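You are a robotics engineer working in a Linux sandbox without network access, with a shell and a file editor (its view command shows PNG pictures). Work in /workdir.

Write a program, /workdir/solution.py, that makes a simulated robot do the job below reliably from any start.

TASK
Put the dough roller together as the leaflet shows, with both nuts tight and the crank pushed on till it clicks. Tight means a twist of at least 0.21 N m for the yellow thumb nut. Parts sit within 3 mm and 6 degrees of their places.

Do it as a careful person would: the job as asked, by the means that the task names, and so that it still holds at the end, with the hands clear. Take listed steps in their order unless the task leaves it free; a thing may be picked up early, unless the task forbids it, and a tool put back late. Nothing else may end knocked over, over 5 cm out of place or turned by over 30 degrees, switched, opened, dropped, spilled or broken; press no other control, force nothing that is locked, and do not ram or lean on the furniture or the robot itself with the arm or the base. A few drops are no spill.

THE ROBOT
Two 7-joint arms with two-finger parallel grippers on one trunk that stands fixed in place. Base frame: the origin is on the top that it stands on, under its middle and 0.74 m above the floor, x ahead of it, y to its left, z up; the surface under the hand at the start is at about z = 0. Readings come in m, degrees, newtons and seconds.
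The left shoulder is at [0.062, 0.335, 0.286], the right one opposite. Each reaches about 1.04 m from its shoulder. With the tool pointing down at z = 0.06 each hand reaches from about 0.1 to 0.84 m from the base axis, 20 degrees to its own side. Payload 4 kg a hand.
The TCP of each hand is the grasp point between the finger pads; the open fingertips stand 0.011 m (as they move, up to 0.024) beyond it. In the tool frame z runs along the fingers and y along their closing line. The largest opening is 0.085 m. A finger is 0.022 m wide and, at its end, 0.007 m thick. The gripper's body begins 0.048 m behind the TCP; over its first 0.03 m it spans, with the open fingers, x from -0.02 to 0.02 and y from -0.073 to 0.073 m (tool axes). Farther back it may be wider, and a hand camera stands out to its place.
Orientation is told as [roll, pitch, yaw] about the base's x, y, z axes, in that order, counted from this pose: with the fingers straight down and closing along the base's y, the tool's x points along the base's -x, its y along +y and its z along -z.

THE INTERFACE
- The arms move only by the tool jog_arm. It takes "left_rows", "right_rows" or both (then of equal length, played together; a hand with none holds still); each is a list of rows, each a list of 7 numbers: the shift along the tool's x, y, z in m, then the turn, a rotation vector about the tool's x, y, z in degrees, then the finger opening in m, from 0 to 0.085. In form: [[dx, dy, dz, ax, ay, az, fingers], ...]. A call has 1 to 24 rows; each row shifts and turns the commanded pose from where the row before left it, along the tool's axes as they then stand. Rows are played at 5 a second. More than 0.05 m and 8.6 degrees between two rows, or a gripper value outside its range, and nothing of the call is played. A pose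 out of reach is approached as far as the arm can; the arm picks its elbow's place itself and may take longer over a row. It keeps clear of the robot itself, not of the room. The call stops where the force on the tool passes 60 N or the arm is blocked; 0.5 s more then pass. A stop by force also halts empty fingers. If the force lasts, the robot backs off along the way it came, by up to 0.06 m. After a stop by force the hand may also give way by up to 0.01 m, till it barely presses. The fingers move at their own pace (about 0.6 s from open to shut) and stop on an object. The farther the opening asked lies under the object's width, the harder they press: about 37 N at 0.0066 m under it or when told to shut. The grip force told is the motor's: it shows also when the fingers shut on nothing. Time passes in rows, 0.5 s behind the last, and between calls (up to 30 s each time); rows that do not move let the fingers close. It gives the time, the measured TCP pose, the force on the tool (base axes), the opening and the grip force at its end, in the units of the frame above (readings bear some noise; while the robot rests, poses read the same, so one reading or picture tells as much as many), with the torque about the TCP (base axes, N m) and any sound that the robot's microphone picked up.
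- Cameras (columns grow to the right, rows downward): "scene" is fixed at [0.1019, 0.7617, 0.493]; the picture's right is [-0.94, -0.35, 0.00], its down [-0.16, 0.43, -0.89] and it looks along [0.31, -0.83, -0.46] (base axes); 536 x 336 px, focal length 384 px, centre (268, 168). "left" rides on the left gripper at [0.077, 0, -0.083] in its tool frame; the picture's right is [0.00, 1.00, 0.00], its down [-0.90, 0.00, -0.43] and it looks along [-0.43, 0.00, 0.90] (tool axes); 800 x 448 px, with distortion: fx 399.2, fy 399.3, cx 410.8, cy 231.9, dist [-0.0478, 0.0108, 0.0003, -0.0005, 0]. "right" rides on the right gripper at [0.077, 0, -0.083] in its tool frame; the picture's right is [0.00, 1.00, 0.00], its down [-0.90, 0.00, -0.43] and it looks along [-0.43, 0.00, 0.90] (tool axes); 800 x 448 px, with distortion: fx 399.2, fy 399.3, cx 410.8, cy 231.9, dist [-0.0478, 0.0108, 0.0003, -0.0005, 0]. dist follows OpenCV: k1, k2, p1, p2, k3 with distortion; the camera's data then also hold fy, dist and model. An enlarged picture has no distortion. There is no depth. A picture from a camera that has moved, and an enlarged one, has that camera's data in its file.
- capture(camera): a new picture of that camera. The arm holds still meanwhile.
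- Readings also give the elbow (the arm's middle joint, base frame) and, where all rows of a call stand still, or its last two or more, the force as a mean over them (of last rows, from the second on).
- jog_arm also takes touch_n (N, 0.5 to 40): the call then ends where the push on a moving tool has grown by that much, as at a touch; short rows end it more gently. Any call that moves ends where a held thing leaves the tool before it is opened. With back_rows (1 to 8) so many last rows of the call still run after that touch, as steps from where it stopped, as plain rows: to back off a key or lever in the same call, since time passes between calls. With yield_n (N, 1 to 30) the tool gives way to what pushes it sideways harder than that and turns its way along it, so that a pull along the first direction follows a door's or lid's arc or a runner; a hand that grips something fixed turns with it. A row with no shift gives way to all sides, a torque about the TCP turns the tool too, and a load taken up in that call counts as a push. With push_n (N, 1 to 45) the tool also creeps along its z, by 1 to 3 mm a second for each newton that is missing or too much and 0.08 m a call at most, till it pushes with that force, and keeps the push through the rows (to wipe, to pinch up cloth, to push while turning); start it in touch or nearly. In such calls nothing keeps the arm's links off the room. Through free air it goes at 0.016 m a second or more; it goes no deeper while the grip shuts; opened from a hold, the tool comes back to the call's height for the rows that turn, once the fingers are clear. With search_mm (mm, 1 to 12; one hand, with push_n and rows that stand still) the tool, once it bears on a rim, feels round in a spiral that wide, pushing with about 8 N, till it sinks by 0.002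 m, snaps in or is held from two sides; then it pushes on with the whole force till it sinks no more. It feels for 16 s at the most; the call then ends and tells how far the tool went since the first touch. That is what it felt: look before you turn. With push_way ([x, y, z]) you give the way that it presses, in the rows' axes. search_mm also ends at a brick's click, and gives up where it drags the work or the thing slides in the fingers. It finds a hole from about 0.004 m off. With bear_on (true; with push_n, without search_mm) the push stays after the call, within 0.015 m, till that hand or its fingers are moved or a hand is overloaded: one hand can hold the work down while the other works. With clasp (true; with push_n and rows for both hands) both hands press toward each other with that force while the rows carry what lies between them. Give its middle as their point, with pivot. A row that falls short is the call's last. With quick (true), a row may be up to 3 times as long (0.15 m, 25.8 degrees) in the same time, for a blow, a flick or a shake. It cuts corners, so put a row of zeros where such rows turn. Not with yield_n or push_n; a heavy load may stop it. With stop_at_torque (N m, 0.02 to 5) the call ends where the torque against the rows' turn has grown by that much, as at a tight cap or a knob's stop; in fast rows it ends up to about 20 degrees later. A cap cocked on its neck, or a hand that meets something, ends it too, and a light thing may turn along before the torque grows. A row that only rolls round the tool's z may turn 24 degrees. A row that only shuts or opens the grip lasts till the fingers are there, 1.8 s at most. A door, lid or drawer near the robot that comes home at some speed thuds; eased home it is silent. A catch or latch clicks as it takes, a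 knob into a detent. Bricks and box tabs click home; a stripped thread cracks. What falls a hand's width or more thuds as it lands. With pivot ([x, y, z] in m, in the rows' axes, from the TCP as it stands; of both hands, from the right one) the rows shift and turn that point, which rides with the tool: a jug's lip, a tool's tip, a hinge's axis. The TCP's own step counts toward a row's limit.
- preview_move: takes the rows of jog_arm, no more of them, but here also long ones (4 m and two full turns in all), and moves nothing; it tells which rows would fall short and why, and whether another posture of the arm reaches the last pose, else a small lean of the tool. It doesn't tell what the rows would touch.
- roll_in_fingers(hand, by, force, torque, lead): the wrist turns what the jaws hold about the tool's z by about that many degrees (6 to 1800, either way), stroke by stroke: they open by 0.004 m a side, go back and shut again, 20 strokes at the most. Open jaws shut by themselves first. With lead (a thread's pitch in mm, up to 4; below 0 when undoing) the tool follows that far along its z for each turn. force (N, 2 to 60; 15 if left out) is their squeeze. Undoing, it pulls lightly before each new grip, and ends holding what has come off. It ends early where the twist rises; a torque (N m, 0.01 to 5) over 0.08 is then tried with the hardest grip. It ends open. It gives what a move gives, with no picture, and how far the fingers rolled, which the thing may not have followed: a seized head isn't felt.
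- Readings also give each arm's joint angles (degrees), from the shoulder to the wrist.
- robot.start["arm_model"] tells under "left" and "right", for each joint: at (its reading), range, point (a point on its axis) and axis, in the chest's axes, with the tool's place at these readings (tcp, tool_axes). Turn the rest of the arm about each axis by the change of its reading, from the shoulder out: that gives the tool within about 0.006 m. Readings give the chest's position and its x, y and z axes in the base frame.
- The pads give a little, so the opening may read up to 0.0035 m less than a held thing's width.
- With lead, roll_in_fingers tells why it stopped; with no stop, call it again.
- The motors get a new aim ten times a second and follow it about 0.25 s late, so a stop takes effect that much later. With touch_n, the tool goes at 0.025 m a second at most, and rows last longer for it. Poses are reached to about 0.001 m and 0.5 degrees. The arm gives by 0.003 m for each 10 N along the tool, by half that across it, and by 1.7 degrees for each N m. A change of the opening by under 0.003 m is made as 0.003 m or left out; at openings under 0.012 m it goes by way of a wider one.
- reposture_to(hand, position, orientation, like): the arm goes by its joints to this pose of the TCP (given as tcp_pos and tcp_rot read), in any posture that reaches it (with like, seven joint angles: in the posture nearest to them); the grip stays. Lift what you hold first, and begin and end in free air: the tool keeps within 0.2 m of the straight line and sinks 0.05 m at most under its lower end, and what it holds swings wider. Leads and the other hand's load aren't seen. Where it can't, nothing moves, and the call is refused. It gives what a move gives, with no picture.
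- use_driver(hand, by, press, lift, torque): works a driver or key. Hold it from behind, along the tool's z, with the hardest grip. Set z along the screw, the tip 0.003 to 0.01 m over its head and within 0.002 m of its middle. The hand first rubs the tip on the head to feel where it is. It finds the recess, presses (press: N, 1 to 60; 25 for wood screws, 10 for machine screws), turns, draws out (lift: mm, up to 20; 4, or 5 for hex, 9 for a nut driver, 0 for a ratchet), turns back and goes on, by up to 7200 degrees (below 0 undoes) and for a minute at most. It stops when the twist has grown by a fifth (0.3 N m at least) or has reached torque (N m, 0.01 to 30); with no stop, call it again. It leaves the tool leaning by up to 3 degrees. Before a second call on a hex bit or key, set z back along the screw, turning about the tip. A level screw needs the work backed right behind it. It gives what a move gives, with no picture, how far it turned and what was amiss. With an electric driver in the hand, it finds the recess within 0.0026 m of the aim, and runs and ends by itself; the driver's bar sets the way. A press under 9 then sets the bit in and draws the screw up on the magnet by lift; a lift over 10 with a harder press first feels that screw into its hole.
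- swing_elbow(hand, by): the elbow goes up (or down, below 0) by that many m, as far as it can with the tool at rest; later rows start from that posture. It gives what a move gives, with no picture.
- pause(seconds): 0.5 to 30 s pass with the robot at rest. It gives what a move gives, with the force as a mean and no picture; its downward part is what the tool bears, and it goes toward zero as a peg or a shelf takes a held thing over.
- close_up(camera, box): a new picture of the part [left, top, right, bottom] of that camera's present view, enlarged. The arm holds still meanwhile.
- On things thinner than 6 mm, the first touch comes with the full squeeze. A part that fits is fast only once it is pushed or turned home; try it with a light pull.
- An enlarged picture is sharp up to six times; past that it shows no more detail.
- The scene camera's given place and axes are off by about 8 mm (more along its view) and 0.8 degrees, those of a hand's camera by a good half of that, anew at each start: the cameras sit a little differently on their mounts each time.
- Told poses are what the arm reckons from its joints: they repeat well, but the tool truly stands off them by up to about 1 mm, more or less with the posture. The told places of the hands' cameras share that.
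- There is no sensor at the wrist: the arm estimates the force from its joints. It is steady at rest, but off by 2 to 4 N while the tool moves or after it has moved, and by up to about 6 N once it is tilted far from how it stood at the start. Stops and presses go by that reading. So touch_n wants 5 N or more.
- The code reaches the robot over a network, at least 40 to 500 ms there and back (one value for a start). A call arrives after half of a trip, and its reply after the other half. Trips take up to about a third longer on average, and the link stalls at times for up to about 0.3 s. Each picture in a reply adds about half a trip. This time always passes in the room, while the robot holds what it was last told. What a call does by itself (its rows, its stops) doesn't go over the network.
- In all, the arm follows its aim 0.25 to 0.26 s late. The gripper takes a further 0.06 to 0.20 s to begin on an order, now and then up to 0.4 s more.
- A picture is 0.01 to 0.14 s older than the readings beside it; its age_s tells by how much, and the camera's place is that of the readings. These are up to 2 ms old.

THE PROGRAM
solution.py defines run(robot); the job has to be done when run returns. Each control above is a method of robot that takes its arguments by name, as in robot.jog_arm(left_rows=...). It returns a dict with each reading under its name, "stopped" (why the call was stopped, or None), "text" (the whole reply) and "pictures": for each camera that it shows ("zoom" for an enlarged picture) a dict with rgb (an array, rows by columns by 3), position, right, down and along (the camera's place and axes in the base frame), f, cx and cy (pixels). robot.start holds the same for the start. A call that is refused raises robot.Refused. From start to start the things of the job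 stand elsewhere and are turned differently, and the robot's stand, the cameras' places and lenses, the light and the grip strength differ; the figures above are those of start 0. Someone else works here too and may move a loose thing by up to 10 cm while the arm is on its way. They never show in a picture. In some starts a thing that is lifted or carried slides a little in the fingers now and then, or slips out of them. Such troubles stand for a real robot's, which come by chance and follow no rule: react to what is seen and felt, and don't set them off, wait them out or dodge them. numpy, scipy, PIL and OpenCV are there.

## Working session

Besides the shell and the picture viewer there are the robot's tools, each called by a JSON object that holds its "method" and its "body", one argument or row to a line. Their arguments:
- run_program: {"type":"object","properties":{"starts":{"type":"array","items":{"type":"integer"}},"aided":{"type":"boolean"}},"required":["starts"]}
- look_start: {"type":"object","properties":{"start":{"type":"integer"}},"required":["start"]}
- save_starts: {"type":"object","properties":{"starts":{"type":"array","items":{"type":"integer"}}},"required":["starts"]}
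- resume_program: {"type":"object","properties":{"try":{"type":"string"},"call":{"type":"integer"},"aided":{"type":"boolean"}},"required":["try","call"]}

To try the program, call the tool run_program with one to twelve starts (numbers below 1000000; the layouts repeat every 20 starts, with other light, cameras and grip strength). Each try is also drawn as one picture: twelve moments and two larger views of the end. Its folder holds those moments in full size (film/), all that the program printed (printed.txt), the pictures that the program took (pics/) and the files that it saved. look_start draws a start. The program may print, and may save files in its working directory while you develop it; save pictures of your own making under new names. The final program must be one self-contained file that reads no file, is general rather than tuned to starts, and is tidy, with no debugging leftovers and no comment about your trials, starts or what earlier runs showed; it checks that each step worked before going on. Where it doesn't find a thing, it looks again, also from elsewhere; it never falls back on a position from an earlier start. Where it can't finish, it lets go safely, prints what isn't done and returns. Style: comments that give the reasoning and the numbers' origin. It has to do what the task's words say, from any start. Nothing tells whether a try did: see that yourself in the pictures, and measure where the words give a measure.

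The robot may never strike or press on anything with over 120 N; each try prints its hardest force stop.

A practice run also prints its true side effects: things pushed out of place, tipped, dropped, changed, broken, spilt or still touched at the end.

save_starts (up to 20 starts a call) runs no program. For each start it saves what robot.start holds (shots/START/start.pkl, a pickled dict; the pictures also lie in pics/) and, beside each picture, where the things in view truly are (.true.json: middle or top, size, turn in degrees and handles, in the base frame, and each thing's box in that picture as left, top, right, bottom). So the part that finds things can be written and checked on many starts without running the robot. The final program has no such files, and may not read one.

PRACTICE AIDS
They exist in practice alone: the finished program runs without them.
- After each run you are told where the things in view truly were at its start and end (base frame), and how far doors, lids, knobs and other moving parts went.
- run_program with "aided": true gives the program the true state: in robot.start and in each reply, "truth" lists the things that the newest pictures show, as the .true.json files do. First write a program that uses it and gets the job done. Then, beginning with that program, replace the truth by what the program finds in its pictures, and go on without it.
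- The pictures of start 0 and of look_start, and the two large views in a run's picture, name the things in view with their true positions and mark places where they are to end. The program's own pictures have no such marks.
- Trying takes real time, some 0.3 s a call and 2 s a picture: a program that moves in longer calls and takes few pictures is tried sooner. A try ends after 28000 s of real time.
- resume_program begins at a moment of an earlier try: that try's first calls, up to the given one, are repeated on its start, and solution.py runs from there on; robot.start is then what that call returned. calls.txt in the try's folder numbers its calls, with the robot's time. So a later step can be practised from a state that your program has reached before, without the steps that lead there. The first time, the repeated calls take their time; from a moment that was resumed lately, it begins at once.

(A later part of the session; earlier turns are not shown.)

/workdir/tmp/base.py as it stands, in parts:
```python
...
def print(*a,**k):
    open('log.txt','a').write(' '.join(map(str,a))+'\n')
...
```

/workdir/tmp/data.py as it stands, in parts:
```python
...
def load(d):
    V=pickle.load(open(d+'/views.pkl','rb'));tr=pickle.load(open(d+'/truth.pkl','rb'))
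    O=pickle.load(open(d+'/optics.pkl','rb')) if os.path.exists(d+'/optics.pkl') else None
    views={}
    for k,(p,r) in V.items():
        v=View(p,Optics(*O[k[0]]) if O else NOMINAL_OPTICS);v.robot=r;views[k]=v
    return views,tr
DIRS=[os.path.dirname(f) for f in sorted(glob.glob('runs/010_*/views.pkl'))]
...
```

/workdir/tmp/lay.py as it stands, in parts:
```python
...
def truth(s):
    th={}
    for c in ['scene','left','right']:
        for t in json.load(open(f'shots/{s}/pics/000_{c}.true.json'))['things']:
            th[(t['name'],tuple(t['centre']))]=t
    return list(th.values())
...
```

```bash
cd /workdir; cat src/e_find.py src/f_cell.py; cat tmp/tail_survey.py
```

```text
# ---------------------------------------------------------------- finding things by colour and outline

def hues(rgb):
    """Red and blue against green, as logarithms: shade cancels out, and a colour cast only shifts them."""
    logs = np.log(rgb + 8)
    return logs[..., [0, 2]] - logs[..., 1:2]


def table_hue(views):
    """The brown table fills most of the upper half of a picture from above."""
    return np.median(np.vstack([hues(view.rgb[60:280:3, 100:700:3]).reshape(-1, 2) for view in views]), axis=0)


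def colour_masks(view):
    """Which pixels have each shade. The limits lie in the gaps between the materials' hues, taken from the table's."""
    red, blue = np.moveaxis(hues(view.rgb) - view.table_hue, -1, 0)
    masks = {'green': (red < -0.32) & (blue < 0.22), 'blue': (blue > 0.3) & (red < -0.05),
             'red': (red > 0.28) & (blue > -0.35), 'yellow': (blue < -0.14) & (red + 0.45 * blue < -0.19),
             'table': (np.abs(red) < 0.12) & (np.abs(red + blue) < 0.09)}
    masks['yellow'] &= ~masks['green']
    masks['wood'] = (red + blue < -0.13) & (blue < -0.1) & ~masks['yellow'] & ~masks['green']
    masks['white'] = masks['steel'] = masks['dark'] = (red < -0.11) & (red > -0.32) & (blue > -0.06) & (blue < 0.3)
    return masks


def blobs(mask):
    """(area, middle pixel, mask) of each patch, the largest first."""
    mask = cv2.morphologyEx(mask.astype(np.uint8), cv2.MORPH_OPEN, np.ones((3, 3), np.uint8))
    mask = cv2.morphologyEx(mask, cv2.MORPH_CLOSE, np.ones((5, 5), np.uint8))
    _, labels, stats, middles = cv2.connectedComponentsWithStats(mask)
    for label in 1 + np.argsort(-stats[1:, cv2.CC_STAT_AREA]):
        yield stats[label, cv2.CC_STAT_AREA], middles[label], labels == label


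class Stencil:
    """A shape's silhouette and a thin ring round it, drawn coarsely, to be laid over a colour mask."""

    def __init__(self, view, shape, pose, scale, shades):
        polygons = list(view.polygons(shape, pose))
        self.corner = np.floor(np.min([polygon.min(0) for polygon, _ in polygons], axis=0) * scale) - 4
        size = (np.max([polygon.max(0) for polygon, _ in polygons], axis=0) * scale - self.corner + 5).astype(int)
        whole = filled([polygon * scale - self.corner for polygon, _ in polygons], size)
        self.inner = filled([polygon * scale - self.corner for polygon, shade in polygons if shade in shades], size)
        self.ring = cv2.dilate(whole, np.ones((7, 7), np.uint8)) - cv2.dilate(whole, np.ones((3, 3), np.uint8))


class Evidence:
    """Where one picture shows a shade, where it shows something else, and where it is blind."""

    def __init__(self, view, masks, blind, shade):
        self.view, self.mask = view, masks[shade] & ~blind
        self.shades = {other for other in masks if masks[other] is masks[shade]}
        self.layers = np.dstack([self.mask, ~blind]).astype(np.float32)

    def shows(self, shape, pose):
        """Whether a third of the shape or more would be in sight there."""
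        middle = apply(inv(self.view.pose) @ pose, shape.middle)
        return (middle[2] > shape.radius and self.view.inside(self.view.pixels(middle), -40)
                and self.overlap(shape, [pose], 0)[0][1] > 0.33)

    def overlap(self, shape, poses, reach):
        """Each pose slid level, by up to reach pixels, to where its silhouette covers the shade best: a list of
        (intersection over union, share in sight, pose)."""
        view = self.view
        depth = apply(inv(view.pose) @ poses[0], shape.middle)[2]
        # Some 50 cells across the shape are enough, and quick.
        scale = min(1.0, 25 * depth / (view.f * shape.radius))
        small = cv2.resize(self.layers, None, fx=scale, fy=scale, interpolation=cv2.INTER_AREA)
        reach, results = int(reach * scale), []
        for pose in poses:
            stencil = Stencil(view, shape, pose, scale, self.shades)
            cut = np.array([[1, 0, reach - stencil.corner[0]], [0, 1, reach - stencil.corner[1]]], np.float32)
            window = cv2.warpAffine(small, cut, np.add(stencil.inner.shape[::-1], 2 * reach), flags=cv2.INTER_NEAREST)
            hit, seen, spilt = (cv2.matchTemplate(np.ascontiguousarray(window[..., layer]), kernel.astype(np.float32), cv2.TM_CCORR)
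                                for layer, kernel in ((0, stencil.inner), (1, stencil.inner), (0, stencil.ring)))
            area = max(float(stencil.inner.sum()), 1.0)
            # Hidden stretches count a little against a place, or a speck at the picture's rim would do.
            score = hit / (seen + 2 * spilt + 0.2 * (area - seen))
            row, column = np.unravel_index(score.argmax(), score.shape)
            middle = apply(pose, shape.middle)
            moved = view.on_level(view.project(middle) + np.array([column - reach, row - reach]) / scale, middle[2])
            results.append((score[row, column], seen[row, column] / area, shift(*(moved - middle)) @ pose))
        return results


Sighting = collections.namedtuple('Sighting', 'score kind pose')


def judged(evidences, kind, pose, reach_mm):
    """The pose fitted to all pictures that show its place, with a score (0..1) for colour and outline together."""
    shape = kind.shape
    evidences = [each for each in evidences if each.shows(shape, pose)]
    if not evidences:
        return Sighting(0.0, kind, pose)
    pose, quality = fit([each.view for each in evidences], shape, pose, spread(5, 0, 0, 8), reach_mm, 150)
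    overlaps, seen = np.array([each.overlap(shape, [pose], 0)[0][:2] for each in evidences]).T
    # Parts are laid out in their first rest: any other must fit clearly better to be believed.
    favour = 1.0 if kind.rank(pose) == 0 else 0.88
    return Sighting(favour * np.average(overlaps, weights=seen ** 2 + 1e-6) * np.sqrt(quality * seen.max()), kind, pose)


def guesses(evidence, kind, pixel, reach):
    """The likelier ways for a part of this kind to lie at that pixel."""
    trials = []
    for rest in kind.rests:
        middle = apply(rest, kind.shape.middle)
        spot = evidence.view.on_level(pixel, middle[2])
        poses = [shift(*spot[:2]) @ turn(z=yaw) @ shift(*-middle[:2]) @ rest for yaw in kind.headings(rest)]
        found = sorted(evidence.overlap(kind.shape, poses, reach), key=lambda result: -result[0])
        trials += found[:4 if rest is kind.rests[0] else 2]
    least = max(0.3, max(overlap for overlap, _, _ in trials) - 0.15)
    found = [judged([evidence], kind, pose, 3 + 40 * kind.shape.radius) for overlap, _, pose in trials if overlap > least]
    least = max([0.2] + [0.7 * sighting.score for sighting in found])
    return [sighting for sighting in found if sighting.score > least]


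def sightings(views, kinds, wanted):
    """What the pictures show of these kinds at the places that wanted(point) allows, the surest first."""
    masks = [colour_masks(view) for view in views]
    blinds = [cv2.dilate(view.paint(view.screens), np.ones((5, 5), np.uint8)) | view.paint_robot(0.002) > 0
              for view in views]
    found = []
    for kind in kinds:
        evidences = [Evidence(view, mask, blind, kind.shade) for view, mask, blind in zip(views, masks, blinds)]
        single = []
        for evidence in evidences:
            for area, pixel, _ in itertools.takewhile(lambda blob: blob[0] > 40, blobs(evidence.mask)):
                view = evidence.view
                spot = view.on_level(pixel, 0.015)
                size = view.f * kind.shape.radius / max(apply(inv(view.pose), spot)[2], 0.05)
                # A silhouette covers from an eighth to most of the circle round its shape; patches may run together.
                if 0.2 < area / size ** 2 < 12 and wanted(spot):
                    single += guesses(evidence, kind, pixel, max(0.5 * size, np.sqrt(area) - size))
        # A second picture settles what one leaves open, such as a roller's height or a corner taken for a block.
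        tried = []
        for sighting in sorted(single, key=lambda sighting: -sighting.score):
            if not any(kind.same(sighting.pose, pose, 0.005, 10) for pose in tried):
                tried.append(sighting.pose)
                found.append(judged(evidences, kind, sighting.pose, 3))
    found = [each for each in found if each.score > 0.25 and wanted(apply(each.pose, each.kind.shape.middle))]
    return sorted(found, key=lambda sighting: -sighting.score)


def find_frame(view):
    """The frame is the largest green thing."""
    evidence = Evidence(view, colour_masks(view), view.paint_robot(0.008) > 0, 'green')
    for area, pixel, _ in blobs(evidence.mask):
        if area > 3000:
            poses = [shift(*view.on_level(pixel, 0.03)[:2]) @ turn(z=yaw) for yaw in range(0, 360, 10)]
            for _ in range(2):
                poses = [pose for _, _, pose in sorted(evidence.overlap(FRAME, poses, 40), key=lambda r: -r[0])[:6]]
            pose, quality = max((fit([view], FRAME, pose, spread(10, 6, 0.6, 5), 12) for pose in poses), key=lambda r: r[1])
            return shift(*pose[:2, 3]) @ turn(z=heading(pose)) if quality > 0.45 else None
        break
    return None


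def find_leaflet(view):
    """The leaflet is the large pale patch beyond the parts; its lower edge tells where it stands."""
    mask = colour_masks(view)['white'] & (view.paint_robot(0.008) == 0)
    for area, _, patch in blobs(mask):
        if area < 4000:
            break
        columns = np.flatnonzero(patch.any(0))
        lowest = patch.shape[0] - 1 - patch[::-1, columns].argmax(0)
        edge = view.on_level(np.column_stack([columns, lowest]), 0.003)[:, :2]
        # The longest straight stretch of the patch's near rim, tried for every degree of heading.
        best = None
        for yaw in range(-30, 31):
            local = edge @ turn(z=yaw)[:2, :2]
            on_line = local[np.abs(local[:, 0] - np.percentile(local[:, 0], 5)) < 0.004]
            if best is None or len(on_line) > len(best[1]):
                best = yaw, on_line
        yaw, line = best
        if abs(np.ptp(line[:, 1]) - 2 * LEAFLET.half[1]) < 0.02:
            pose = turn(z=yaw) @ shift(line[:, 0].mean(), (line[:, 1].min() + line[:, 1].max()) / 2, 0.003)
            return pose @ turn(y=LEAFLET_LEAN)
    return None


def table_limits(views):
    """(lowest, highest) x and y of the table's top, as far as the pictures show it."""
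    xs, ys = np.arange(-0.2, 0.9, 0.005), np.arange(-0.9, 0.9, 0.005)
    grid = np.stack(np.meshgrid(xs, ys, [0.0], indexing='ij'), -1)[:, :, 0]
    brown = np.zeros(grid.shape[:2], bool)
    for view in views:
        pixels = view.project(grid)
        mask = colour_masks(view)['table'] & (view.paint_robot(0.002) == 0)
        brown |= view.inside(pixels) & (view.sample(mask.astype(np.float32), pixels) > 0.5)
    # Opening with a 35 mm square drops specks and stripes of like colour; the table is the largest patch left.
    _, _, top = next(blobs(cv2.morphologyEx(brown.astype(np.uint8), cv2.MORPH_OPEN, np.ones((7, 7), np.uint8))))
    rows, columns = xs[top.sum(1) > 30], ys[top.sum(0) > 30]
    return np.array([[rows[0], columns[0]], [rows[-1], columns[-1]]])


# ---------------------------------------------------------------- the workplace

# The mast between the arms, with its foot and bracket, and the walls on the right and beyond the table (mm).
MAST = Shape([box((-58, 58), (-58, 58), (0, 80)), box((-130, 88), (-38, 38), (75, 128)),
              box((-200, 30), (-25, 25), (128, 800))])
WALLS = Shape([box((-1000, 1000), (-900, -665), (0, 1500)), box((760, 1000), (-1000, 1000), (0, 1500))])


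class Cell:
    """The robot, and what is known of the things around it."""

    def __init__(self, robot):
        self.robot, self.reading, self.still = robot, robot.start, False
        self.arms = [Arm(self, name) for name in ('left', 'right')]
        self.frame = None
        self.fixtures = [(MAST, np.eye(4)), (WALLS, np.eye(4))]
        self.loose, self.mounted = [], []

    def act(self, control, **arguments):
        try:
            self.reading = getattr(self.robot, control)(**arguments)
        except self.robot.Refused as refusal:
            raise Trouble(f'{control} was refused: {refusal}') from refusal
        self.still = False
        return self.reading

    def settle(self):
        """The arm creeps for a second after a move, and a picture is older than its readings."""
        if not self.still:
            self.act('pause', seconds=1.2)
            self.still = True

    def other(self, arm):
        return self.arms[arm is self.arms[0]]

    def bodies(self, without=None):
        frame = [] if self.frame is None else [(FRAME, self.frame)]
        return self.fixtures + frame + [part.body for part in self.loose + self.mounted if part is not without]

    def gap(self, arm, joints, bodies, others, opening=None, tool=None):
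        """How far the arm at these joints keeps from the bodies, from the other arm's balls and from itself."""
        near, far, hand = arm.balls(joints, opening, tool)
        # The links' outlines are known less well than the hand's, hence 10 mm more for them.
        links = np.vstack([near, far]) + [0, 0, 0, 0.01]
        whole = np.vstack([links, hand])
        return min(gap_to_bodies(whole, bodies), gap_to_balls(whole, others) - 0.01, gap_to_balls(hand, near) - 0.01,
                   (far[:, 2] - far[:, 3]).min() - 0.01)

    def way_gap(self, arm, poses):
        """The least gap, load included, along the way through these poses, and the greatest that its ends allow."""
        stops = [arm.joints] + [arm.solve(pose) for pose in poses]
        if any(joints is None for joints in stops):
            return -1.0, 0.0
        bodies, others, gaps = self.bodies(), self.other(arm).outline_balls(), []
        for start, end in itertools.pairwise(stops):
            for joints in np.linspace(start, end, int(np.abs(end - start)[:6].max() / 2.5 + abs(end - start)[6] / 12) + 2):
                tool = arm.chain(joints)[2]
                gap = min(self.gap(arm, joints, bodies, others), tool[2, 3] - 0.03)
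                if arm.load:
                    load = placed(tool @ arm.held, arm.load.kind.balls)
                    robot = np.vstack([others, arm.balls(joints)[0]])
                    gap = min(gap, gap_to_bodies(load, bodies), gap_to_balls(load, robot), load[:, 2].min())
                gaps.append(gap)
        return min(gaps), min(gaps[0], gaps[-1])

    def travel(self, arm, target):
        """Bring the hand through free air to the target: directly, or else over the top of things."""
        def overhead(pose, z):
            lifted = raised(pose, max(z - pose[2, 3], 0))
            if arm.solve(lifted) is None:
                # Straight above is out of reach, so turn the hand upright at an easy distance from the shoulder.
                out = apply(pose, [0, 0, -arm.lengths[2]])[:2] - arm.shoulder[:2]
                out *= np.clip(np.linalg.norm(out), 0.3, 0.45) / np.linalg.norm(out)
                across = np.degrees(np.arctan2(pose[1, 1], pose[0, 1]))
                lifted = shift(*(arm.shoulder[:2] + out), z) @ turn(z=across - 90) @ TOOL_DOWN
            return lifted

        if arm.solve(target) is None:
            raise Trouble(f'the {arm.name} hand cannot reach there')
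        start, heights = arm.pose, (0.18, 0.26, 0.33, 0.40)
        routes = [[target]] + [[overhead(start, z), overhead(target, z), target] for z in heights]
        routes += [[overhead(start, z), arm.park, overhead(target, z), target] for z in heights]
        spares = []
        for route in routes:
            least, allowed = self.way_gap(arm, route)
            # 30 mm leave room for a load that hangs askew; where the ends are tighter, the way may be as tight.
            spares.append(least - min(0.03, allowed - 0.002))
            if spares[-1] >= 0:
                break
        if max(spares) < -0.012:
            raise Trouble(f'no clear way for the {arm.name} hand')
        for pose in routes[int(np.argmax(spares))]:
            way = inv(arm.pose) @ pose
            if np.linalg.norm(rotvec(way)) > 5 or np.linalg.norm(pose[:2, 3] - arm.pose[:2, 3]) > 0.02:
                arm.swing(pose)
            elif np.linalg.norm(way[:3, 3]) > 0.002:
                arm.line(pose)

    def take_turn(self, arm):
        """One arm works at a time; the other waits at its side."""
        other = self.other(arm)
        if np.linalg.norm(other.pose[:3, 3] - other.park[:3, 3]) > 0.02:
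            self.travel(other, other.park)

    def unfold(self):
        """From any starting posture to the parking places, above the 0.27 m of the leaflet."""
        for arm in self.arms:
            arm.line(raised(arm.pose, max(0.39 - arm.pose[2, 3], 0)))
        # The hand that is farther out to its side goes first, so that it is out of the other's way.
        for arm in sorted(self.arms, key=lambda arm: -arm.side * arm.pose[1, 3]):
            arm.swing(arm.park)
import pickle
def log(*a): open('log.txt','a').write(' '.join(map(str,a))+'\n')
_View=View.__init__
def _init(self,picture,optics=NOMINAL_OPTICS):
    _View(self,picture,optics); self.picture=picture
View.__init__=_init
class Spy:
    def __init__(s,r): s._r=r; s.seen={}
    def __getattr__(s,n):
        f=getattr(s._r,n)
        if not callable(f) or n=='Refused': return f
        def g(**k):
            r=f(**k)
            for t in r.get('truth',[]): s.seen[t['name'],tuple(t['centre'])]=t
            return r
        return g
def run(robot):
    robot=Spy(robot)
    c=Cell(robot)
    F=[np.array(t['centre']) for t in robot.start['truth'] if 'frame' in t['name']][0]*[1,1,0]
    c.frame=shift(*F)
    c.unfold()
    out={}
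    def snap(a,name,T,pts=None):
        try: c.travel(a,T)
        except Trouble as e: log(name,a.name,e); return
        v=a.look(pts); out[a.name,name]=(v.picture,v.robot)
    for a in c.arms:
        s=a.side
        c.take_turn(a)
        for k,(p,d,az,el) in enumerate([((.40,.25),.55,180,90),((.12,.25),.52,180,70),((.08,.5),.45,120,62),((.42,0),.5,180,82),((.08,0.03),.45,215,65)]):
            snap(a,f's{k}',vantage(np.array([p[0],s*p[1],0]),d,s*az,el))
        bearing=np.degrees(np.arctan2(*(F-a.shoulder)[1::-1]))
        corners=apply(c.frame,FRAME.corners)
        for k,(az,el) in enumerate([(90,64.5),(180,64.5),(270,64.5),(180,90),(180,52)]):
            snap(a,f'c{k}',vantage(F+[.01,0,.12],.3,bearing+az,el),corners)
        if a.name=='left':
            L=[np.array(t['centre']) for t in robot.start['truth'] if 'leaflet' in t['name']][0]
            snap(a,'leaf',shift(L[0]-.30,L[1],.33)@turn(z=180)@turn(y=47)@TOOL_DOWN,L+np.array([[-.1,-.22,-.133],[-.1,.22,-.133],[.1,-.22,.133],[.1,.22,.133]]))
    pickle.dump(list(robot.seen.values()),open('truth.pkl','wb'))
    pickle.dump(out,open('views.pkl','wb'))
```

```bash
cd /workdir; cat tmp/dev.py tmp/data.py tmp/t8.py tmp/build.py tmp/lay.py tmp/m.py; ls runs | tail -15; ls runs/010_start0 runs/010_start0/pics | head -60
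```

```text
import sys,glob,pickle,json,os
for _f in sorted(glob.glob('/workdir/src/*.py')):exec(compile(open(_f).read(),_f,'exec'))
np.set_printoptions(precision=3,suppress=True,linewidth=200)
def loadpic(f): return list(pickle.load(open(f,'rb'))['pictures'].values())[0]
def draw(v,bodies,scale=1,crop=None,col=(255,0,255)):
    im=np.clip(v.rgb,0,255).astype(np.uint8)[:,:,::-1]
    P=[]
    for sh,T in bodies:
        p,n=outline(v,sh,T,600)
        if len(p):P.append(v.project(apply(T,p)))
    P=np.vstack(P) if P else np.zeros((0,2))
    o=np.zeros(2)
    if crop and len(P):
        c=(P.min(0)+P.max(0))/2;r=(P.max(0)-P.min(0)).max()*.65;scale=crop/2/r;o=c-r
        im=cv2.warpAffine(im,np.array([[scale,0,-o[0]*scale],[0,scale,-o[1]*scale]]),(crop,crop),flags=cv2.INTER_CUBIC)
    else: im=cv2.warpAffine(im,np.array([[scale,0,0],[0,scale,0.]]),(int(im.shape[1]*scale),int(im.shape[0]*scale)))
    for q in (P-o)*scale: cv2.circle(im,(int(q[0]*8),int(q[1]*8)),7,col,-1,cv2.LINE_AA,3)
    return im
def sheet(ims,c,out='/workdir/tmp/a.png'):
    H=max(i.shape[0] for i in ims);W=max(i.shape[1] for i in ims)
    o=[np.pad(i,((0,H-i.shape[0]),(0,W-i.shape[1]),(0,0))) for i in ims]
    while len(o)%c:o.append(np.zeros((H,W,3),np.uint8))
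    m=np.vstack([np.hstack(o[i:i+c]) for i in range(0,len(o),c)])
    if m.shape[1]>1900: m=cv2.resize(m,None,fx=1900/m.shape[1],fy=1900/m.shape[1],interpolation=cv2.INTER_AREA)
    cv2.imwrite(out,m)
def dimfit(make,dims,groups,free,reaches=(6,4,3,2.5,2.5),camslack=None,verbose=True):
    """groups: list of [views,pose,slack]; each group has own pose. dims dict; free names"""
    dims=dict(dims)
    for reach in reaches:
        sh=make(**dims);shs={k:make(**{**dims,k:dims[k]+.1}) for k in free}
        n=len(free)+6*len(groups);N=np.zeros((n,n));b=np.zeros(n);N[:len(free),:len(free)]=np.eye(len(free))/4
        q=[]
        for gi,g in enumerate(groups):
            views,T,sl=g;o=len(free)+6*gi;N[o:o+6,o:o+6]+=np.eye(6)
            for v in views:
                m=Match(v,sh,T,reach,600)
                if not len(m.points):continue
                gap,bel=m.misfit(T,reach*.4);px=v.project(apply(T,m.points));q.append(m.misfit(T,1.5)[1].mean())
                J=np.zeros((len(px),n));J[:,o:o+6]=m.gradient(T)@sl
                from scipy.spatial import cKDTree
                for j,k in enumerate(free):
                    p2,n2=outline(v,shs[k],T,600);px2=v.project(apply(T,p2))
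                    d,i=cKDTree(np.c_[px2,n2*200]).query(np.c_[px,m.normals*200])
                    dd=((px2[i]-px)*m.normals).sum(1)/.1;lim=v.f*MM/apply(inv(v.pose)@T,m.points)[:,2]*1.5
                    J[:,j]=np.where((d<12)&(np.abs(dd)<lim),dd,0)
                N+=(J*bel[:,None]).T@J;b+=(J*bel[:,None]).T@gap
        x=np.linalg.solve(N,b)
        for j,k in enumerate(free):dims[k]+=x[j]
        for gi,g in enumerate(groups):g[1]=nudged(g[1],g[2]@x[len(free)+6*gi:len(free)+6*gi+6])
    sd=np.sqrt(np.diag(np.linalg.inv(N)))
    if verbose:print({k:(round(float(dims[k]),2),round(float(sd[j]),2)) for j,k in enumerate(free)},'q',np.round(q,2))
    return dims
from dev import *
import time
KIND={'white bearing block':WHITE,'red bearing block':RED,'blue bearing block':BLUE,'steel roller':STEEL,'wooden roller':WOOD,'top plate':PLATE,'feed table':FEED,'crank':CRANK,'yellow thumb nut':NUT}
def truepose(t):
    k=KIND[t['name']];c=np.array(t['centre'])
    R=turn(z=t['yaw']+(0 if k in(STEEL,WOOD,CRANK) else 90))@k.rests[0]
    T=shift(*(c-R[:3,:3]@k.shape.middle));T[:3,:3]=R[:3,:3]
    T[2,3]=.0335 if k in(STEEL,WOOD) else k.rests[0][2,3]
    return T
def load(d):
    V=pickle.load(open(d+'/views.pkl','rb'));tr=pickle.load(open(d+'/truth.pkl','rb'))
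    O=pickle.load(open(d+'/optics.pkl','rb')) if os.path.exists(d+'/optics.pkl') else None
    views={}
    for k,(p,r) in V.items():
        v=View(p,Optics(*O[k[0]]) if O else NOMINAL_OPTICS);v.robot=r;views[k]=v
    return views,tr
DIRS=[os.path.dirname(f) for f in sorted(glob.glob('runs/010_*/views.pkl'))]
if __name__=='__main__':
  for d in DIRS:
    if os.path.exists(d+'/optics.pkl'):os.remove(d+'/optics.pkl')
    views,tr=load(d);F=[np.array(t['centre']) for t in tr if 'frame' in t['name']][0]*[1,1,0];O={}
    for h in('left','right'):
        t0=time.time()
        V=[v for k,v in views.items() if k[0]==h and k[1][0]=='c']
        P=[fit([v],FRAME,shift(*F),spread(10,8,1,1),16) for v in V]
        o,pl,res=calibrate(V,FRAME,[p for p,q in P]);O[h]=tuple(o)
        print(d[-2:],h,'q',np.round([q for p,q in P],2),'mount',(o.mount[:3,3]*1000).round(1),rotvec(o.mount).round(2),round(o.focal,4),'place',((pl[:3,3]-F)*1000).round(1),rotvec(pl).round(2),res.round(1),round(time.time()-t0,1))
    pickle.dump(O,open(d+'/optics.pkl','wb'))
from data import *
KINDS=list(KIND.values())
def err(k,T,Tt):
    d=np.linalg.norm(apply(T,k.shape.middle)-apply(Tt,k.shape.middle))*1000
    if k.round_about is not None:
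        a=angle_between(T[:3,k.round_about],Tt[:3,k.round_about]); a=min(a,180-a) if k is WOOD else a
    else: a=min(np.linalg.norm(rotvec(inv(T@tw)@Tt)) for tw in k.twins+([turn(x=180),turn(y=180)] if k is RED else []))
    return d,a
if __name__=='__main__':
  R=collections.defaultdict(list);Fa=collections.defaultdict(list)
  for d in DIRS:
    views,tr=load(d);T={t['name']:t for t in tr};t0=time.time()
    for h in('left','right'):
        hue=table_hue([views[h,'s0'],views[h,'s1']])
        for k,v in views.items():
            if k[0]==h:v.table_hue=hue
    F=shift(*T['dough roller frame']['centre'][:2]);L=find_leaflet(views['left','s3'])
    lim=table_limits([v for k,v in views.items() if k[1] in('s0','s1')]);lim[0,0]=-.07
    on=lambda p:np.all(p[:2]>lim[0]+.02)&np.all(p[:2]<lim[1]-.02)
    parts=[(KIND[t['name']],truepose(t)) for t in tr if t['name'] in KIND];best=[(0,0,0)]*len(parts)
    VV=[v for key,v in views.items() if key[1] in('s0','s1') or key==('left','s3')]
    for v in VV:v.screens=[(FRAME,F),(LEAFLET,L),(MAST,np.eye(4))]
    if 1:
        for s in sightings(VV,KINDS,on):
            e=[(*err(k,s.pose,P),i) for i,(k,P) in enumerate(parts) if k is s.kind];e=min(e)
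            if e[0]<7 and e[1]<10: best[e[2]]=max(best[e[2]],(s.score,*e[:2]))
            elif not any(k is not s.kind and k.shape.distance(P,apply(s.pose,s.kind.shape.middle)[None])[0]<.015 for k,P in parts): Fa[s.kind.name].append((round(float(s.score),2),d[-2:],round(e[0]),round(e[1]),apply(s.pose,s.kind.shape.middle)[:2].round(2).tolist()))
    for (k,P),b in zip(parts,best):
        R[k.name].append(b)
        if b[0]<.45:print('weak',d[-2:],k.name,P[:2,3],np.round(b,2))
    print(d[-2:],round(time.time()-t0,1),end='; ')
  for k,x in R.items():x=np.array(x);print(k,'score',np.sort(x[:,0])[[0,1,len(x)//2]],'err',x[:,1:].max(0),'\n    false',sorted(Fa[k])[::-1][:4])
import glob,sys
s=''.join(open(f).read() for f in sorted(glob.glob('/workdir/src/*.py')))
for f in sys.argv[1:]: s+='\n\n'+open(f).read()
open('/workdir/solution.py','w').write(s)
import json,pickle,numpy as np,cv2
def truth(s):
    th={}
    for c in ['scene','left','right']:
        for t in json.load(open(f'shots/{s}/pics/000_{c}.true.json'))['things']:
            th[(t['name'],tuple(t['centre']))]=t
    return list(th.values())
if __name__=='__main__':
    ims=[]
    for s in range(20):
        T=truth(s)
        im=np.full((300,460,3),255,np.uint8)
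        P=lambda x,y:(int(230-y*350),int(270-x*350))
        for t in T:
            c=t['centre'];sz=t['size'];a=np.radians(t['yaw'])
            sx,sy=sz[0],sz[1]
            if 'roller' in t['name'] and t['tilt']>45: sy=sz[2]
            if t['name']=='crank': sy=sz[2]
            u=np.array([np.cos(a),np.sin(a)]);v=np.array([-u[1],u[0]])
            pts=np.array([P(*(np.array(c[:2])+i*u*sx/2+j*v*sy/2)) for i,j in [(1,1),(1,-1),(-1,-1),(-1,1)]])
            col={'whi':(150,150,150),'red':(0,0,255),'blu':(255,0,0),'yel':(0,200,220),'dou':(0,140,0),'cra':(0,0,0),'top':(200,0,200),'fee':(200,200,0)}.get(t['name'][:3],(40,90,150))
            cv2.polylines(im,[pts],True,col,1,cv2.LINE_AA)
        for y in (.33,-.33): cv2.circle(im,P(.06,y),16,(0,0,0),1)
        cv2.circle(im,P(0,0),3,(0,0,0),1)
        cv2.putText(im,f'{s} n={len(T)}',(5,15),0,.5,(0,0,0))
        ims.append(im)
    cv2.imwrite('tmp/lay.png',np.vstack([np.hstack(ims[i*4:i*4+4]) for i in range(5)]))
    for n in ['dough roller frame','leaflet','crank','roller rest','top plate','feed table']:
        print(n,[ (t['centre'][0],t['centre'][1],t['yaw']) for s in range(20) for t in truth(s) if t['name']==n])
    A=np.array([t['centre'] for s in range(20) for t in truth(s) if 'block' in t['name'] or 'nut' in t['name']]);print(A.min(0),A.max(0))
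import sys,cv2,numpy as np
# montage: out cols files...
out=sys.argv[1];c=int(sys.argv[2]);fs=sys.argv[3:]
ims=[cv2.imread(f) for f in fs]
H=max(i.shape[0] for i in ims);W=max(i.shape[1] for i in ims)
o=[]
for f,i in zip(fs,ims):
    b=np.zeros((H,W,3),np.uint8);b[:i.shape[0],:i.shape[1]]=i
    cv2.putText(b,f.split('/')[-1],(3,14),0,.5,(0,255,255));o.append(b)
while len(o)%c:o.append(np.zeros((H,W,3),np.uint8))
m=np.vstack([np.hstack(o[i:i+c]) for i in range(0,len(o),c)])
if m.shape[1]>1900: m=cv2.resize(m,None,fx=1900/m.shape[1],fy=1900/m.shape[1],interpolation=cv2.INTER_AREA)
cv2.imwrite(out,m)
006_start20
006_start21
007_start0
008_start0
009_start22
010_start23
010_start25
010_start27
010_start30
010_start31
010_start34
010_start36
010_start37
010_start39
010_start41ls: cannot access 'runs/010_start0': No such file or directory
ls: cannot access 'runs/010_start0/pics': No such file or directory
```

View /workdir/start0/pics/000_scene.png

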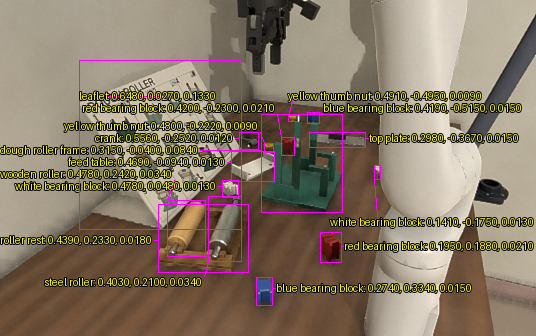

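```bash
cd /workdir; python3 tmp/lay.py >/dev/null; python3 - <<'E'
import sys;sys.path.insert(0,'tmp')
from data import *
V=pickle.load(open(DIRS[0]+'/views.pkl','rb'))
p=V['left','leaf'][0];cv2.imwrite('tmp/a.png',cv2.resize(p['rgb'][:,:,::-1],None,fx=2,fy=2,interpolation=cv2.INTER_CUBIC))
tr=pickle.load(open(DIRS[0]+'/truth.pkl','rb'))
for t in tr: print(t)
E
```

```text
{'name': 'white bearing block', 'centre': [0.121, 0.106, 0.013], 'size': [0.023, 0.036, 0.027], 'yaw': 128.0, 'tilt': 0, 'foot_top_z': [0.0, 0.027]}
{'name': 'white bearing block', 'centre': [0.091, -0.053, 0.013], 'size': [0.023, 0.036, 0.027], 'yaw': -40.0, 'tilt': 0, 'foot_top_z': [0.0, 0.027]}
{'name': 'red bearing block', 'centre': [0.047, 0.12, 0.021], 'size': [0.023, 0.036, 0.043], 'yaw': -46.0, 'tilt': 0, 'foot_top_z': [0.0, 0.043]}
{'name': 'red bearing block', 'centre': [0.064, -0.119, 0.021], 'size': [0.023, 0.036, 0.043], 'yaw': -24.0, 'tilt': 0, 'foot_top_z': [0.0, 0.043]}
{'name': 'blue bearing block', 'centre': [0.168, 0.31, 0.015], 'size': [0.023, 0.036, 0.029], 'yaw': 25.0, 'tilt': 0, 'foot_top_z': [0.0, 0.029]}
{'name': 'blue bearing block', 'centre': [0.191, -0.046, 0.015], 'size': [0.023, 0.036, 0.029], 'yaw': 174.0, 'tilt': 0, 'foot_top_z': [0.0, 0.029]}
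{'name': 'steel roller', 'centre': [0.27, 0.396, 0.034], 'size': [0.039, 0.039, 0.208], 'yaw': -24.0, 'tilt': 90, 'foot_top_z': [0.014, 0.054]}
{'name': 'wooden roller', 'centre': [0.349, 0.377, 0.034], 'size': [0.039, 0.039, 0.178], 'yaw': -24.0, 'tilt': 90, 'foot_top_z': [0.014, 0.054]}
{'name': 'top plate', 'centre': [0.26, -0.349, 0.015], 'size': [0.174, 0.062, 0.029], 'yaw': 7.0, 'tilt': 0, 'foot_top_z': [0.0, 0.029]}
{'name': 'feed table', 'centre': [0.397, -0.082, 0.013], 'size': [0.124, 0.068, 0.026], 'yaw': -91.0, 'tilt': 0, 'foot_top_z': [0.0, 0.026]}
{'name': 'crank', 'centre': [0.513, -0.188, 0.012], 'size': [0.074, 0.024, 0.07], 'yaw': -16.0, 'tilt': 89, 'foot_top_z': [-0.001, 0.025]}
{'name': 'yellow thumb nut', 'centre': [0.254, -0.133, 0.009], 'size': [0.03, 0.03, 0.018], 'yaw': 13.0, 'tilt': 0, 'foot_top_z': [0.0, 0.018]}
{'name': 'yellow thumb nut', 'centre': [0.286, -0.035, 0.009], 'size': [0.03, 0.03, 0.018], 'yaw': -128.0, 'tilt': 0, 'foot_top_z': [0.0, 0.018]}
{'name': 'leaflet', 'centre': [0.559, 0.147, 0.133], 'size': [0.42, 0.193, 0.265], 'yaw': -90.0, 'tilt': 0, 'foot_top_z': [0.0, 0.265]}
{'name': 'dough roller frame', 'centre': [0.265, 0.11, 0.084], 'size': [0.184, 0.16, 0.168], 'yaw': -90.0, 'tilt': 0, 'foot_top_z': [0.0, 0.168]}
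{'name': 'roller rest', 'centre': [0.313, 0.393, 0.018], 'size': [0.17, 0.14, 0.036], 'yaw': -114.0, 'tilt': 0, 'foot_top_z': [0.0, 0.036]}
```

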